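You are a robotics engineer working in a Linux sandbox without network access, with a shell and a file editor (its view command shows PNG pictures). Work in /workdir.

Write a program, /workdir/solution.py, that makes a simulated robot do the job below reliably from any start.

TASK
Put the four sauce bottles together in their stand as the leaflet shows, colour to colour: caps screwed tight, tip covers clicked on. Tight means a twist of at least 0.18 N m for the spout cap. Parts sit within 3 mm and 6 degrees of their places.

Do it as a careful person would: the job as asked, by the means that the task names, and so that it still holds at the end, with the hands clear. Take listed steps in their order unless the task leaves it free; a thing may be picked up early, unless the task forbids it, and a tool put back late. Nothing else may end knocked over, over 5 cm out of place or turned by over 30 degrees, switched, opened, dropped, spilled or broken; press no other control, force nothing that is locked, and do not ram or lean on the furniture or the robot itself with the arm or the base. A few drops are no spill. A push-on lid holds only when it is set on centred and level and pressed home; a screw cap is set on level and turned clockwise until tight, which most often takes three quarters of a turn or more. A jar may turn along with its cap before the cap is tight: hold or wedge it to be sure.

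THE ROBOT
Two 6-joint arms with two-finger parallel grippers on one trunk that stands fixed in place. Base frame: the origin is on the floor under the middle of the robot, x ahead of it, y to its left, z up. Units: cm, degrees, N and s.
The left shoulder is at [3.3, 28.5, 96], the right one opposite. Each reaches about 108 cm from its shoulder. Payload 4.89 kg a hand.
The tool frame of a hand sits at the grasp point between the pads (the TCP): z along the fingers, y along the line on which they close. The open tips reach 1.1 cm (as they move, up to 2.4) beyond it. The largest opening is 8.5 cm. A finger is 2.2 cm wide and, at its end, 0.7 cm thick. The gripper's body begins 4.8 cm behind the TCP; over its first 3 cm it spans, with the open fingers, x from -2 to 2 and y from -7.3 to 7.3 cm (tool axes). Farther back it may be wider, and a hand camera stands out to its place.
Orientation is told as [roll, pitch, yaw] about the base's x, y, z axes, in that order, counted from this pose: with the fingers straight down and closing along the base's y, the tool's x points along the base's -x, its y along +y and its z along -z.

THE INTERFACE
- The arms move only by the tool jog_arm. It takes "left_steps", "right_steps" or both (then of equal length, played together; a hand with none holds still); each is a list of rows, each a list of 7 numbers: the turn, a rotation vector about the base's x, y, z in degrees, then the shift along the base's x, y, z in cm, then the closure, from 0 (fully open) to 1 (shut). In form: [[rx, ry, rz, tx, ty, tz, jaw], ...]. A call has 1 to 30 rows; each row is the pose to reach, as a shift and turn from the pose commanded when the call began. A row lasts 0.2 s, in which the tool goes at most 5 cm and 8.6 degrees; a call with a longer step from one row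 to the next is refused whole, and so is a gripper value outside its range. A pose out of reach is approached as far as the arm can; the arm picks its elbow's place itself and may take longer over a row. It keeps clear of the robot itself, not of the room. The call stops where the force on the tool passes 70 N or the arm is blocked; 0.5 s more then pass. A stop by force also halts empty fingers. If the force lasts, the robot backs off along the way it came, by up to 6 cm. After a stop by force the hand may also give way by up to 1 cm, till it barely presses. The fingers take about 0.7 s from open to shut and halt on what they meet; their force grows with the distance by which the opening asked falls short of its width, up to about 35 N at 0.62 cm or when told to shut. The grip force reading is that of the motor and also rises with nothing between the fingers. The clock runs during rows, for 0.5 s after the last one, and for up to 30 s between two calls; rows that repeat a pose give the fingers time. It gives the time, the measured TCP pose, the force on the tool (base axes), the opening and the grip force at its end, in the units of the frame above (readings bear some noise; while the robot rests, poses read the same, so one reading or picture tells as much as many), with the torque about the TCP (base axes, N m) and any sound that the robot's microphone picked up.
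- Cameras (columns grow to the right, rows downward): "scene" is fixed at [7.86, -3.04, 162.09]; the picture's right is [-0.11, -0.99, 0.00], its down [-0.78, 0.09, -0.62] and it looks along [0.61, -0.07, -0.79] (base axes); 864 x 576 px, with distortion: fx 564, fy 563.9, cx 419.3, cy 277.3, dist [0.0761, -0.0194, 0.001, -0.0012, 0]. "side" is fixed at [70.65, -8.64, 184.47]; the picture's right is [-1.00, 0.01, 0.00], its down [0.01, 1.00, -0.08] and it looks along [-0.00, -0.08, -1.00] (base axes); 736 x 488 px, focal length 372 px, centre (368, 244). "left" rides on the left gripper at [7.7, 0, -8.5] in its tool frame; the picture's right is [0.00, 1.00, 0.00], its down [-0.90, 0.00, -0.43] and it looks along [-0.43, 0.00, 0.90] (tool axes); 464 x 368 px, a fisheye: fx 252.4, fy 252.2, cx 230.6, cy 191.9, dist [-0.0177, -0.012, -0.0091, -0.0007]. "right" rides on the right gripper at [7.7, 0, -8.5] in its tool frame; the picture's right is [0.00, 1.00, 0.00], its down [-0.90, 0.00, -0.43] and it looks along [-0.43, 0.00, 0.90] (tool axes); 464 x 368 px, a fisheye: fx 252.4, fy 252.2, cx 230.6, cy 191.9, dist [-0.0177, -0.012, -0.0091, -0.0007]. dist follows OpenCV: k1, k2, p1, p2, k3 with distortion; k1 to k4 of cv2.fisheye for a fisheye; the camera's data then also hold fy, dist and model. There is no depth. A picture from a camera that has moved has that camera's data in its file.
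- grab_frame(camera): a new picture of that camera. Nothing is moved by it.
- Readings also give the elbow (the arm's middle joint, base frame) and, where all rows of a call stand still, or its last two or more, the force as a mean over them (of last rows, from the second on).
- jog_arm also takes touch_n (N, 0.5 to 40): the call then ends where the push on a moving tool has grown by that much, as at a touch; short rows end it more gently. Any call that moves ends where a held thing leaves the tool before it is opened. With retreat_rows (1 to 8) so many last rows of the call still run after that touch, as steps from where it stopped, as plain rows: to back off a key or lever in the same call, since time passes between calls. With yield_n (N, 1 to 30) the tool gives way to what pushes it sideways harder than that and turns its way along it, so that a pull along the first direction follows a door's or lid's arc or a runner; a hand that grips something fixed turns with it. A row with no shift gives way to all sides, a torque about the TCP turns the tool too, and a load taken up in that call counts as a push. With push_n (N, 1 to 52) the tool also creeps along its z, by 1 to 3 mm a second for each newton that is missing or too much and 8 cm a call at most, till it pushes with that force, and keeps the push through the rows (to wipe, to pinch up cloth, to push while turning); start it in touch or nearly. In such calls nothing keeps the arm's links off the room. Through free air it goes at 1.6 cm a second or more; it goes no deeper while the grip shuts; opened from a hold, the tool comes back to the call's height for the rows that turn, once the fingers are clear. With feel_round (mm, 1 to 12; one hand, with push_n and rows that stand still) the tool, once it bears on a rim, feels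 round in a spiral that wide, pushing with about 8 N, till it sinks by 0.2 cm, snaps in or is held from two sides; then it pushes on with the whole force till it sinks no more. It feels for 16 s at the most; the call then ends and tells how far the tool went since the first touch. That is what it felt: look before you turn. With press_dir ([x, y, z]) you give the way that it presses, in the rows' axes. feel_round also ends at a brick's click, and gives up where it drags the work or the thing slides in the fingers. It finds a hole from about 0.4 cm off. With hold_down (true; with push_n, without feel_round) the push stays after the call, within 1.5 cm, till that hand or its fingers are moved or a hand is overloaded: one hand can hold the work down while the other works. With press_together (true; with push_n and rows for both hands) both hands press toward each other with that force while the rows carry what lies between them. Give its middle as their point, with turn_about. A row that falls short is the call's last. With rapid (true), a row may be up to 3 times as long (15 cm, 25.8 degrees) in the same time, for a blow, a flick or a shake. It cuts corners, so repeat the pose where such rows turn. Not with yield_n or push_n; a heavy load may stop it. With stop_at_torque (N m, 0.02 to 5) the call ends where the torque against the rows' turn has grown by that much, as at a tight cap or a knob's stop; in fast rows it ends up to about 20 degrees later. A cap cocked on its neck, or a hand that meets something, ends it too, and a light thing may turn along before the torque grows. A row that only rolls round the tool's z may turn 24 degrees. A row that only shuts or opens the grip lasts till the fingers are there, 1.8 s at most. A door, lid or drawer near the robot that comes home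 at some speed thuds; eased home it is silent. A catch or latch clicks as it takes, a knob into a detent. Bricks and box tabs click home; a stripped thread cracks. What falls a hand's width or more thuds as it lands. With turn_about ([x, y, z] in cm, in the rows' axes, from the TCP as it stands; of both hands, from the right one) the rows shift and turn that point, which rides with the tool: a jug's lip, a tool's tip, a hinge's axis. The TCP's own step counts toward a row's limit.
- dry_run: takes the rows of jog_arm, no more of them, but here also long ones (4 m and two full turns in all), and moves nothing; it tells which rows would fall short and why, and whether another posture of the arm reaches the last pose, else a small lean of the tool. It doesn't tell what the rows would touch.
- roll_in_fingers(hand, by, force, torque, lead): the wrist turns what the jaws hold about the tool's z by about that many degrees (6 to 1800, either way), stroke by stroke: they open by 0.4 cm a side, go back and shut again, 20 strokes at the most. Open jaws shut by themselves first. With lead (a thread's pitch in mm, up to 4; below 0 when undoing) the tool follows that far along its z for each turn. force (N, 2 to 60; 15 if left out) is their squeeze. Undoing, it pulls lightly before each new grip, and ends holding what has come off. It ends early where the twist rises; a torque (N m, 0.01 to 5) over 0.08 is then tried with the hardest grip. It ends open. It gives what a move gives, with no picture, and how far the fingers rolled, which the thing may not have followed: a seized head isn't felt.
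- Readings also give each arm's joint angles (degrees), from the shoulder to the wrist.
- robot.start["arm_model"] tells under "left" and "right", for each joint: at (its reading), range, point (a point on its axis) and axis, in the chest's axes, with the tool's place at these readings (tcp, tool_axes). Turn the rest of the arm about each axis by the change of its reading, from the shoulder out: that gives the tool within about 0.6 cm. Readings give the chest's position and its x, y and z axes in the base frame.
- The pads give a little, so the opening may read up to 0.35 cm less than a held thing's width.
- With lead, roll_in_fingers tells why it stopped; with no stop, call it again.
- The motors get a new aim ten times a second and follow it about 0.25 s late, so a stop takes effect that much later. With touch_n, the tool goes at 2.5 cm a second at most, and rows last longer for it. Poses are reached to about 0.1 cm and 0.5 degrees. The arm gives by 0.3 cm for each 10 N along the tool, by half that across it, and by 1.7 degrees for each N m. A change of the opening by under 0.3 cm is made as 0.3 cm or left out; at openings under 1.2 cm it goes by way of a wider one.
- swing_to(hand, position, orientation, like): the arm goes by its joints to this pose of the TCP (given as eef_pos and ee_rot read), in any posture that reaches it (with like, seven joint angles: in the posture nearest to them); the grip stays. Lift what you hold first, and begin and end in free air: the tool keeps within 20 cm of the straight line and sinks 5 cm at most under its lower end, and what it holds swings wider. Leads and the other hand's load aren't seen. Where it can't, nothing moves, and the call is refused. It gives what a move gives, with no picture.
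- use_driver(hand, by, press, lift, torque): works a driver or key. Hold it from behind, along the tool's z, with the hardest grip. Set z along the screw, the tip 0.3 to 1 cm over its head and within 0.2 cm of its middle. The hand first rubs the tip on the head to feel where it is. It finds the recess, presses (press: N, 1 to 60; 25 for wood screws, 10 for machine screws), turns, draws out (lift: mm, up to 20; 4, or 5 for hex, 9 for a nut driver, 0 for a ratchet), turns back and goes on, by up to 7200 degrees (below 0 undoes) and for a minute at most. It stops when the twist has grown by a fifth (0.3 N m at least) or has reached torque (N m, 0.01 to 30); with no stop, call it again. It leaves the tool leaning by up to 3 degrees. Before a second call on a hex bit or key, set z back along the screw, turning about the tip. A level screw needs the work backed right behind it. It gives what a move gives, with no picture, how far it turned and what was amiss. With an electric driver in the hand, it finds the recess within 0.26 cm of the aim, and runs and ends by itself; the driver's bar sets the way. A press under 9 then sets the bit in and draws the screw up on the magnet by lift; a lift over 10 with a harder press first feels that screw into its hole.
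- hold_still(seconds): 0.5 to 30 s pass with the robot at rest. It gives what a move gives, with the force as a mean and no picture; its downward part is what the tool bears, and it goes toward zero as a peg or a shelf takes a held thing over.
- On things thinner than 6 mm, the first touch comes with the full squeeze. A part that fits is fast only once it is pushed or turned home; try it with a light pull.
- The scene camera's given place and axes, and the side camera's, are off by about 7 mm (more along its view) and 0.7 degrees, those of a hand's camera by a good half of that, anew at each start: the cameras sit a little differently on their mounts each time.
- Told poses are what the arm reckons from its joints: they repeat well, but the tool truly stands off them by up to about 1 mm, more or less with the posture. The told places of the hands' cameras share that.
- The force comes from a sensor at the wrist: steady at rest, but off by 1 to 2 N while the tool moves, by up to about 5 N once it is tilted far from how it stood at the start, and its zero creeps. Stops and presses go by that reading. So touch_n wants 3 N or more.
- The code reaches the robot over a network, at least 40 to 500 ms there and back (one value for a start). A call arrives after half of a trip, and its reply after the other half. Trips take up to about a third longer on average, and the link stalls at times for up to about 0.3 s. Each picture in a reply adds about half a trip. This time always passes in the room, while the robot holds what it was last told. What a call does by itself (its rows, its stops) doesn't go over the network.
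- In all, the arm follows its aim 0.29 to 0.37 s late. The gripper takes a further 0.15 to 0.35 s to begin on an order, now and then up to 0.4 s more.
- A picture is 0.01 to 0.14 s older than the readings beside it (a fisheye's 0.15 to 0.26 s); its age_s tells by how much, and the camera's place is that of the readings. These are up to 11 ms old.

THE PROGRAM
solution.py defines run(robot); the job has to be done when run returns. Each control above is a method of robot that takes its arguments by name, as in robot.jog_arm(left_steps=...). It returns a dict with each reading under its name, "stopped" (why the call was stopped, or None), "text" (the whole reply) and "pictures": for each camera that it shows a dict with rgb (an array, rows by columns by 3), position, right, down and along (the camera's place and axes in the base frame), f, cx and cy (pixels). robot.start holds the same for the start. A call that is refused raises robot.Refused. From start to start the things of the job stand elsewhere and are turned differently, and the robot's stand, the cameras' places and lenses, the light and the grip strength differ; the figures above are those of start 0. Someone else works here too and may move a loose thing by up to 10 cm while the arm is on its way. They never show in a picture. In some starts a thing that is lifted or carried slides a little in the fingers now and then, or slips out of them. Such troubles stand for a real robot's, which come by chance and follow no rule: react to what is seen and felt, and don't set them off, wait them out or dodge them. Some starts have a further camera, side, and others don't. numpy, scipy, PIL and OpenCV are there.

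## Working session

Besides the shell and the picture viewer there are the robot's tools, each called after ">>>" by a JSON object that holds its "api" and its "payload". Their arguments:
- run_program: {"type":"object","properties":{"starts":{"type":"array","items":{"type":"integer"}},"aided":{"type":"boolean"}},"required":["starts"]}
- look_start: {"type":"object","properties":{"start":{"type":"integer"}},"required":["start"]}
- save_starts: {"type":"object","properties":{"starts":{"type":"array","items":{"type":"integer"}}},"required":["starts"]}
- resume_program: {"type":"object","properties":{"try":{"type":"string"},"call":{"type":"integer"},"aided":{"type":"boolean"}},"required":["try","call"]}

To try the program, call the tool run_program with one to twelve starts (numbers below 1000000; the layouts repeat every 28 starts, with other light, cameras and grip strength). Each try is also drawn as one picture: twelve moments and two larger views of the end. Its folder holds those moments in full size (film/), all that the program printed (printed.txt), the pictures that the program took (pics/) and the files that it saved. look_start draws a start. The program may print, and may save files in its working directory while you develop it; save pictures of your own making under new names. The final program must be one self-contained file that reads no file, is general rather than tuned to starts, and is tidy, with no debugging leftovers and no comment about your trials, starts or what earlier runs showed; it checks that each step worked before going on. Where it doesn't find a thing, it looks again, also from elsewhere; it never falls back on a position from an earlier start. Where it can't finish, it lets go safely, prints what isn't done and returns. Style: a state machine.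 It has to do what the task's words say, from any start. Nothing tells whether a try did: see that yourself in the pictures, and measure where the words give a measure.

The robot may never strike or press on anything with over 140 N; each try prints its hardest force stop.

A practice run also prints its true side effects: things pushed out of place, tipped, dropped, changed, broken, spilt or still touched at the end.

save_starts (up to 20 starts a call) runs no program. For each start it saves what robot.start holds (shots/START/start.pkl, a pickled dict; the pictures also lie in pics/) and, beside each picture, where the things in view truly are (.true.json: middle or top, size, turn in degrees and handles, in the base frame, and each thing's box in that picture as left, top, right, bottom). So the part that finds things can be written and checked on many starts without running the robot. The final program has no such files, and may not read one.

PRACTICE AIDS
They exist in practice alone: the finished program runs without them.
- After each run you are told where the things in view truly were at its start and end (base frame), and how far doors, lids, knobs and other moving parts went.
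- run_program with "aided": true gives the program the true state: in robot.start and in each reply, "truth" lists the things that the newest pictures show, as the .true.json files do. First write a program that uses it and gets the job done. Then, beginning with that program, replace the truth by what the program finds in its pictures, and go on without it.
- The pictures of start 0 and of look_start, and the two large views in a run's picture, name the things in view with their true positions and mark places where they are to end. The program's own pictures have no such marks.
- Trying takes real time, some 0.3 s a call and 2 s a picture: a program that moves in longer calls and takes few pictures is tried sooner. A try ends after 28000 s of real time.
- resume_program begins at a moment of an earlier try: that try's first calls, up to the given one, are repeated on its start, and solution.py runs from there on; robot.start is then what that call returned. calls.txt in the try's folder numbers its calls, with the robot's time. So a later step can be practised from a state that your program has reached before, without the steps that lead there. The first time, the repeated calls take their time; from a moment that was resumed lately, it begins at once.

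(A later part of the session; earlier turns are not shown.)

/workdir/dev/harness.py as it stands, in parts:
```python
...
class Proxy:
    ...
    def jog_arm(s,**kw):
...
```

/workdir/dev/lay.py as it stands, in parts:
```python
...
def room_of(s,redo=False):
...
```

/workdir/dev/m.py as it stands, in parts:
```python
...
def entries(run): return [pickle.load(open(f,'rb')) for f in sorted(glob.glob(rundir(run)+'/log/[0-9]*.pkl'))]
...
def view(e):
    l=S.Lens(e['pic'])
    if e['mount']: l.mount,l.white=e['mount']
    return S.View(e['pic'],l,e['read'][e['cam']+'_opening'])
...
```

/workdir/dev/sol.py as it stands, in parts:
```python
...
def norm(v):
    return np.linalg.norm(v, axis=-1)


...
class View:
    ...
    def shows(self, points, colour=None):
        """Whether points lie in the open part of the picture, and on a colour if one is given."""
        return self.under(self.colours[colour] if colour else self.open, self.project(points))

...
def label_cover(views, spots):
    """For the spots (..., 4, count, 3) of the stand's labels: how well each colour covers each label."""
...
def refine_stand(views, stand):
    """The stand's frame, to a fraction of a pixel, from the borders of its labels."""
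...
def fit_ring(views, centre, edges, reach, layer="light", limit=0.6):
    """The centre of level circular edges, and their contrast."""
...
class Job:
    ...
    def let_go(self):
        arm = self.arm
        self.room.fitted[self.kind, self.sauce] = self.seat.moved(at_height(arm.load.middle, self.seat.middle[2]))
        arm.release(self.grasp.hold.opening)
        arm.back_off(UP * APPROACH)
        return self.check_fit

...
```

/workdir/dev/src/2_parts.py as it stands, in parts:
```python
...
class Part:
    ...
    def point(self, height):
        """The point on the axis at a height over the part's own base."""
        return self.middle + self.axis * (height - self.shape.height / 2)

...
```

View /workdir/tmp/a.png

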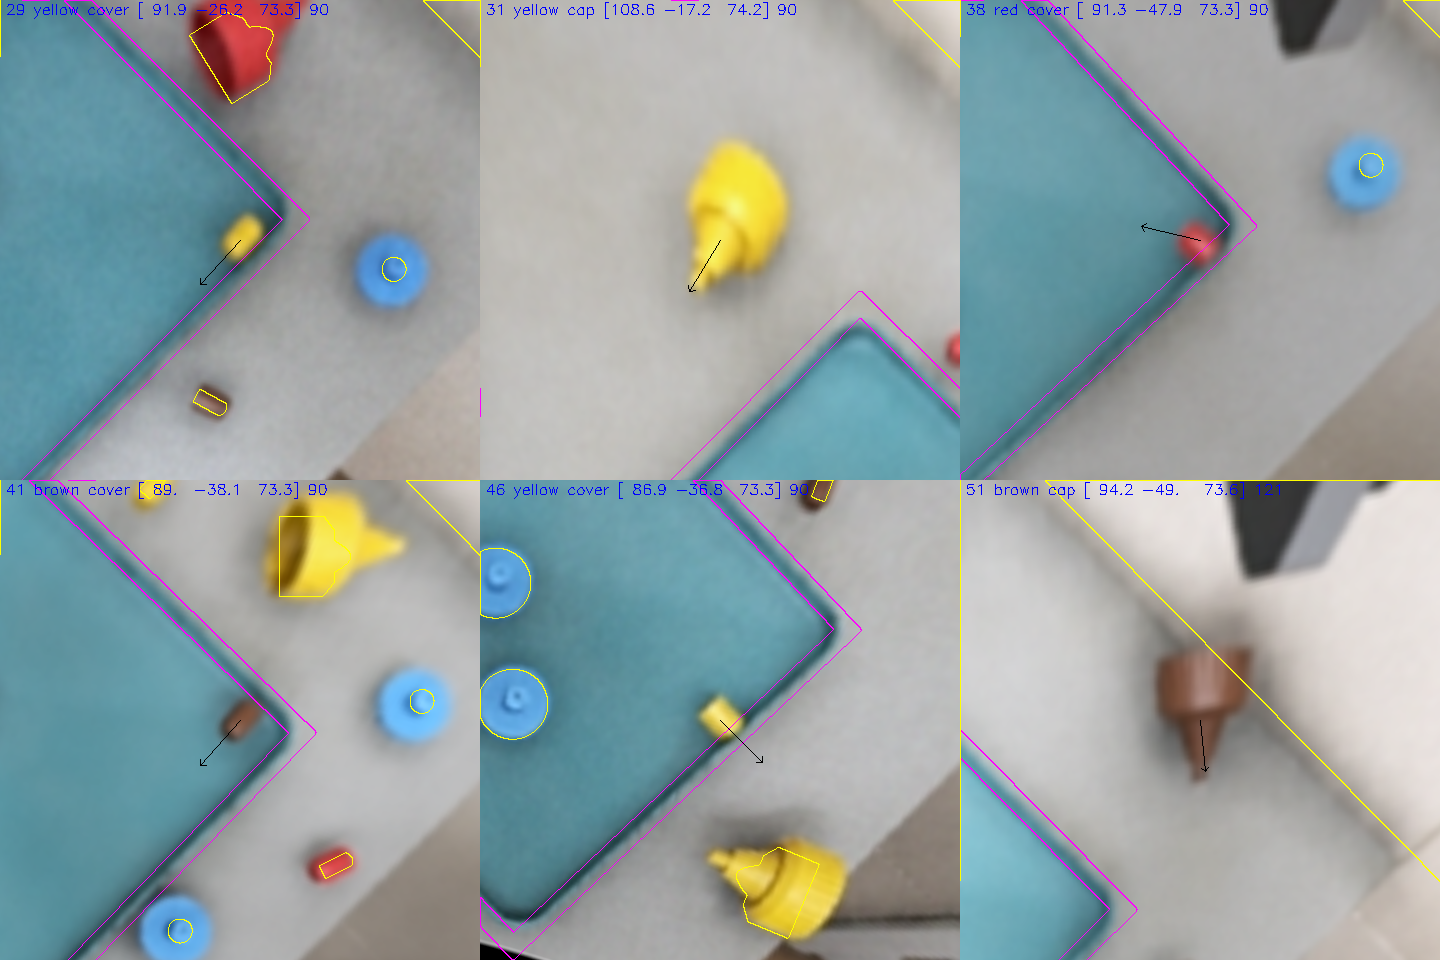

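```bash
cd /workdir; cat > solution.py <<'E'
import numpy as np
def run(robot):
    def go(name,rows,**kw):
        try:
            r=robot.jog_arm(right_steps=rows,**kw); print(name,r['right_eef_pos'],r['right_ee_rot'],r['right_joint angles'][5:],r['t'],r['stopped'])
        except robot.Refused as e: print(name,'REFUSED',str(e)[:200])
    go('up',[[0,0,0,0,0,2*i,0.4] for i in range(1,5)])
    go('roll20',[[0,0,20*min(i,7),0,0,0,0.4] for i in range(1,9)])
    go('roll20 about',[[0,0,-20*min(i,14),0,0,0,0.4] for i in range(1,16)],turn_about=[0.2,0.1,0])
    go('roll20 shift',[[0,0,20*min(i,14),0,0,0.03*i,0.4] for i in range(1,16)])
    go('roll20 push',[[0,0,-20*min(i,7),0,0,0,0.4] for i in range(1,9)],push_n=12)
    go('roll20 push about',[[0,0,-20*min(i,7),0,0,0,0.4] for i in range(1,9)],push_n=12,turn_about=[0.2,0.1,0])
    go('lean2',[[2,0,0,0,0,3,0.4]]*2)
    go('roll20 lean2',[[0,0,20*min(i,7),0,0,0,0.4] for i in range(1,9)])
    go('lean5',[[3,0,0,0,0,0,0.4]]*2)
    go('roll20 lean5',[[0,0,20*min(i,7),0,0,0,0.4] for i in range(1,9)])
E
cd dev; python - <<'E'
from lay import *
for s in (29,38,41,46,31,42):
    r,T=room_of(s); print(s,[(t['centre'],t['tilt'],t['yaw']) for t in T if 'cover' in t['name'] or ('valve' in t['name'] and t['tilt']>3)])
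for run in ('029_start0','028_start33','028_start36'):
  for e in entries(run):
    if e['state'] in ('bring','check_fit'):
        v=view(e); r=e['room']; st=S.refine_stand([v],r.stand); sp=st.point(S.LABEL_SPOTS)
        c=S.label_cover([v],sp)[range(4),[S.SAUCES.index(n) for n in r.order]]; x=''
        if e['state']=='check_fit':
            p=r.fitted[e['kind'],e['sauce']]
            if p.kind=='seal': x=[(np.round(a-p.middle,2)[:2],round(b,2)) for a,b in (S.fit_ring([v],p.middle,S.SEAL_EDGES,0.4),S.fit_ring([v],p.middle,((1.8,-1),),0.4))]
            if p.kind=='valve': a,b=S.fit_ring([v],p.point(0.75),S.FLANGE_EDGES,1.0,'chroma',2.0); x=(a-p.middle)[:2],round(b,2)
            if p.kind=='bottle': a,b=S.fit_ring([v],p.top,S.MOUTH_EDGES,1.0); x=(a-p.middle)[:2],round(b,2)
        if run[:3]=='029' or e['state']=='check_fit' and e['kind']=='seal': print(e['tag'],c,v.shows(sp).mean(-1),round(S.norm(st.origin-r.stand.origin),2),x)
E
```

```text
29 [([83.9, -24.8, 72.7], 90, -28.0)]
38 [([77.7, -43.6, 72.7], 90, -13.0)]
41 [([88.8, -38.0, 73.3], 90, -169.0)]
46 [([98.7, -42.0, 72.7], 90, -111.0)]
31 [([77.3, -40.4, 73.3], 17, -34.0), ([63.5, -26.1, 72.7], 90, 120.0)]
42 [([83.3, -39.4, 73.3], 17, -79.0), ([103.9, -36.9, 72.7], 90, 118.0)]
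30 bring brown bottle [0.5 1.  1.  0.7] [1. 1. 1. 1.] 0.13 
37 check_fit brown bottle [0.6 1.  1.  0.7] [1. 1. 1. 1.] 0.02 (array([-0.12,  0.02]), np.float64(0.44))
47 bring yellow bottle [0.3 1.  1.  1. ] [1. 1. 1. 1.] 0.02 
49 bring yellow bottle [0.4 1.  1.  1. ] [1. 1. 1. 1.] 0.0 
58 check_fit yellow bottle [0.6 1.  1.  1. ] [1. 1. 1. 1.] 0.02 (array([-0.01, -0.03]), np.float64(0.49))
67 bring red bottle [0.3 1.  1.  1. ] [1. 1. 1. 1.] 0.07 
69 bring red bottle [0.2 1.  1.  1. ] [1. 1. 1. 1.] 0.07 
79 check_fit red bottle [0.3 1.  1.  1. ] [1. 1. 1. 1.] 0.05 (array([-0.09, -0.04]), np.float64(0.45))
90 bring green bottle [0.  1.  0.9 1. ] [1. 1. 1. 1.] 0.1 
92 bring green bottle [0. 1. 1. 1.] [1. 1. 1. 1.] 0.02 
94 bring green bottle [0. 1. 1. 1.] [1. 1. 1. 1.] 0.02 
101 check_fit green bottle [0. 1. 1. 1.] [1. 1. 1. 1.] 0.04 (array([-0.14,  0.  ]), np.float64(0.45))
113 bring brown seal [0.3 1.  0.7 0.4] [1. 1. 1. 1.] 0.15 
123 check_fit brown seal [0.5 1.  1.  1. ] [1. 1. 1. 1.] 0.15 [(array([ 0.08, -0.04]), np.float64(0.36)), (array([ 0.04, -0.08]), np.float64(0.29))]
132 bring yellow seal [0.2 1.  0.8 0.6] [1. 1. 1. 1.] 0.13 
143 check_fit yellow seal [0.4 1.  1.  0.9] [1. 1. 1. 1.] 0.1 [(array([0.05, 0.05]), np.float64(0.36)), (array([0.01, 0.  ]), np.float64(0.29))]
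152 bring red seal [0.  1.  0.8 0.8] [1. 1. 1. 1.] 0.08 
164 check_fit red seal [0.3 1.  1.  1. ] [1. 1. 1. 1.] 0.05 [(array([ 0.12, -0.07]), np.float64(0.36)), (array([ 0.07, -0.1 ]), np.float64(0.3))]
173 bring green seal [0.  1.  0.6 0.7] [1. 1. 1. 1.] 0.07 
184 check_fit green seal [0. 1. 1. 1.] [1. 1. 1. 1.] 0.02 [(array([ 0.08, -0.08]), np.float64(0.36)), (array([ 0.  , -0.13]), np.float64(0.29))]
193 bring brown valve [0.3 1.  0.8 0.5] [1. 1. 1. 1.] 0.12 
200 check_fit brown valve [0.4 1.  1.  0.9] [1. 1. 1. 1.] 0.1 (array([0.06, 0.04]), np.float64(0.66))
209 bring yellow valve [0.2 1.  1.  0.7] [1. 1. 1. 1.] 0.08 
218 check_fit yellow valve [0.3 1.  1.  1. ] [1. 1. 1. 1.] 0.1 (array([0.03, 0.06]), np.float64(0.73))
227 bring red valve [0.  1.  1.  0.8] [1. 1. 1. 1.] 0.09 
234 check_fit red valve [0.2 1.  1.  1. ] [1. 1. 1. 1.] 0.08 (array([-0.03,  0.04]), np.float64(0.64))
260 bring green valve [0.  1.  0.9 0.9] [1. 1. 1. 1.] 0.05 
268 check_fit green valve [0. 1. 1. 1.] [1. 1. 1. 1.] 0.04 (array([0.03, 0.06]), np.float64(0.66))
346 bring brown cap [0.3 1.  1.  0.5] [1. 1. 1. 1.] 0.12 
363 bring brown cap [0.4 1.  0.9 0.5] [1. 1. 1. 1.] 0.15 
380 bring brown cap [0.2 1.  1.  0.5] [1. 1. 1. 1.] 0.08 
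395 bring brown cap [0.2 1.  0.9 0.6] [1. 1. 1. 1.] 0.12 
```

>>> {"api": "run_program", "payload": {"starts": [0]}}

```text
start 0: the program ran to its end; ended at 23 s after 10 calls; force stops 0; side effects: none; picture: runs/034_start0/film.png
truly, at the start (base frame, cm): bottle stand middle [66.0, -7.0, 74.4], turned -45.0 degrees; chocolate bottle middle [46.9, 17.7, 79.1], turned -45.0 degrees; neck seal middle [38.0, 16.0, 73.6], turned -45.0 degrees; drip valve middle [62.1, -25.6, 73.0], turned 165.0 degrees; caramel bottle middle [64.9, 8.7, 78.5], turned 49.0 degrees; neck seal middle [44.4, 9.6, 73.6], turned -45.0 degrees; drip valve middle [86.5, -27.5, 73.6], turned -45.0 degrees; berry bottle middle [53.5, -15.3, 78.5], turned 121.0 degrees; neck seal middle [36.6, 8.2, 73.6], turned -45.0 degrees; drip valve middle [76.3, -43.0, 73.0], turned -115.0 degrees; mint bottle middle [51.2, -5.9, 78.5], turned -128.0 degrees; neck seal middle [43.7, 1.8, 73.6], turned -45.0 degrees; drip valve middle [94.5, -45.8, 73.0], turned -3.0 degrees; spout cap middle [100.8, -42.3, 73.7], turned -49.0 degrees; tip cover middle [70.1, -36.2, 72.7], turned 132.0 degrees; spout cap middle [96.0, -26.4, 75.3], turned -45.0 degrees
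truly, at the end (base frame, cm): bottle stand middle [66.0, -7.0, 74.4], turned -45.0 degrees; chocolate bottle middle [46.9, 17.7, 79.1], turned -45.0 degrees; neck seal middle [38.0, 16.0, 73.6], turned -45.0 degrees; drip valve middle [62.1, -25.6, 73.0], turned 165.0 degrees; caramel bottle middle [64.9, 8.7, 78.5], turned 49.0 degrees; neck seal middle [44.4, 9.6, 73.6], turned -45.0 degrees; drip valve middle [86.5, -27.5, 73.6], turned -45.0 degrees; berry bottle middle [53.5, -15.3, 78.5], turned 121.0 degrees; neck seal middle [36.6, 8.2, 73.6], turned -45.0 degrees; drip valve middle [76.3, -43.0, 73.0], turned -115.0 degrees; mint bottle middle [51.2, -5.9, 78.5], turned -128.0 degrees; neck seal middle [43.7, 1.8, 73.6], turned -45.0 degrees; drip valve middle [94.5, -45.8, 73.0], turned -3.0 degrees; spout cap middle [100.8, -42.3, 73.7], turned -49.0 degrees; tip cover middle [70.1, -36.2, 72.7], turned 132.0 degrees; spout cap middle [96.0, -26.4, 75.3], turned -45.0 degrees
up [53.1, -33.27, 109.66] [0.0, -0.1, 0.0] [90.0, -5.8] 1.5 None
roll20 [53.12, -33.27, 109.63] [0.1, -0.1, 139.9] [90.0, -145.6] 3.8 None
roll20 about [53.4, -33.36, 109.62] [-0.1, -0.1, -139.9] [90.0, 134.1] 7.5 None
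roll20 shift [53.42, -33.37, 110.05] [0.1, -0.3, 140.0] [89.9, -145.9] 11.2 None
roll20 push [53.4, -33.37, 106.54] [0.0, 0.0, 0.1] [90.0, -6.0] 13.5 None
roll20 push about [53.66, -33.03, 103.16] [-0.2, 0.0, -139.8] [89.8, 134.3] 15.8 None
lean2 [53.64, -33.07, 106.21] [-1.4, 1.2, -139.9] [88.2, 133.5] 16.9 None
roll20 lean2 [53.63, -33.07, 106.15] [-1.4, 1.3, 0.0] [91.5, -4.7] 19.2 None
lean5 [53.66, -33.12, 106.15] [1.3, 1.0, 0.0] [88.8, -6.1] 20.3 None
roll20 lean5 [53.67, -33.04, 106.19] [1.6, 1.1, 140.2] [92.0, -144.6] 22.6 None
```

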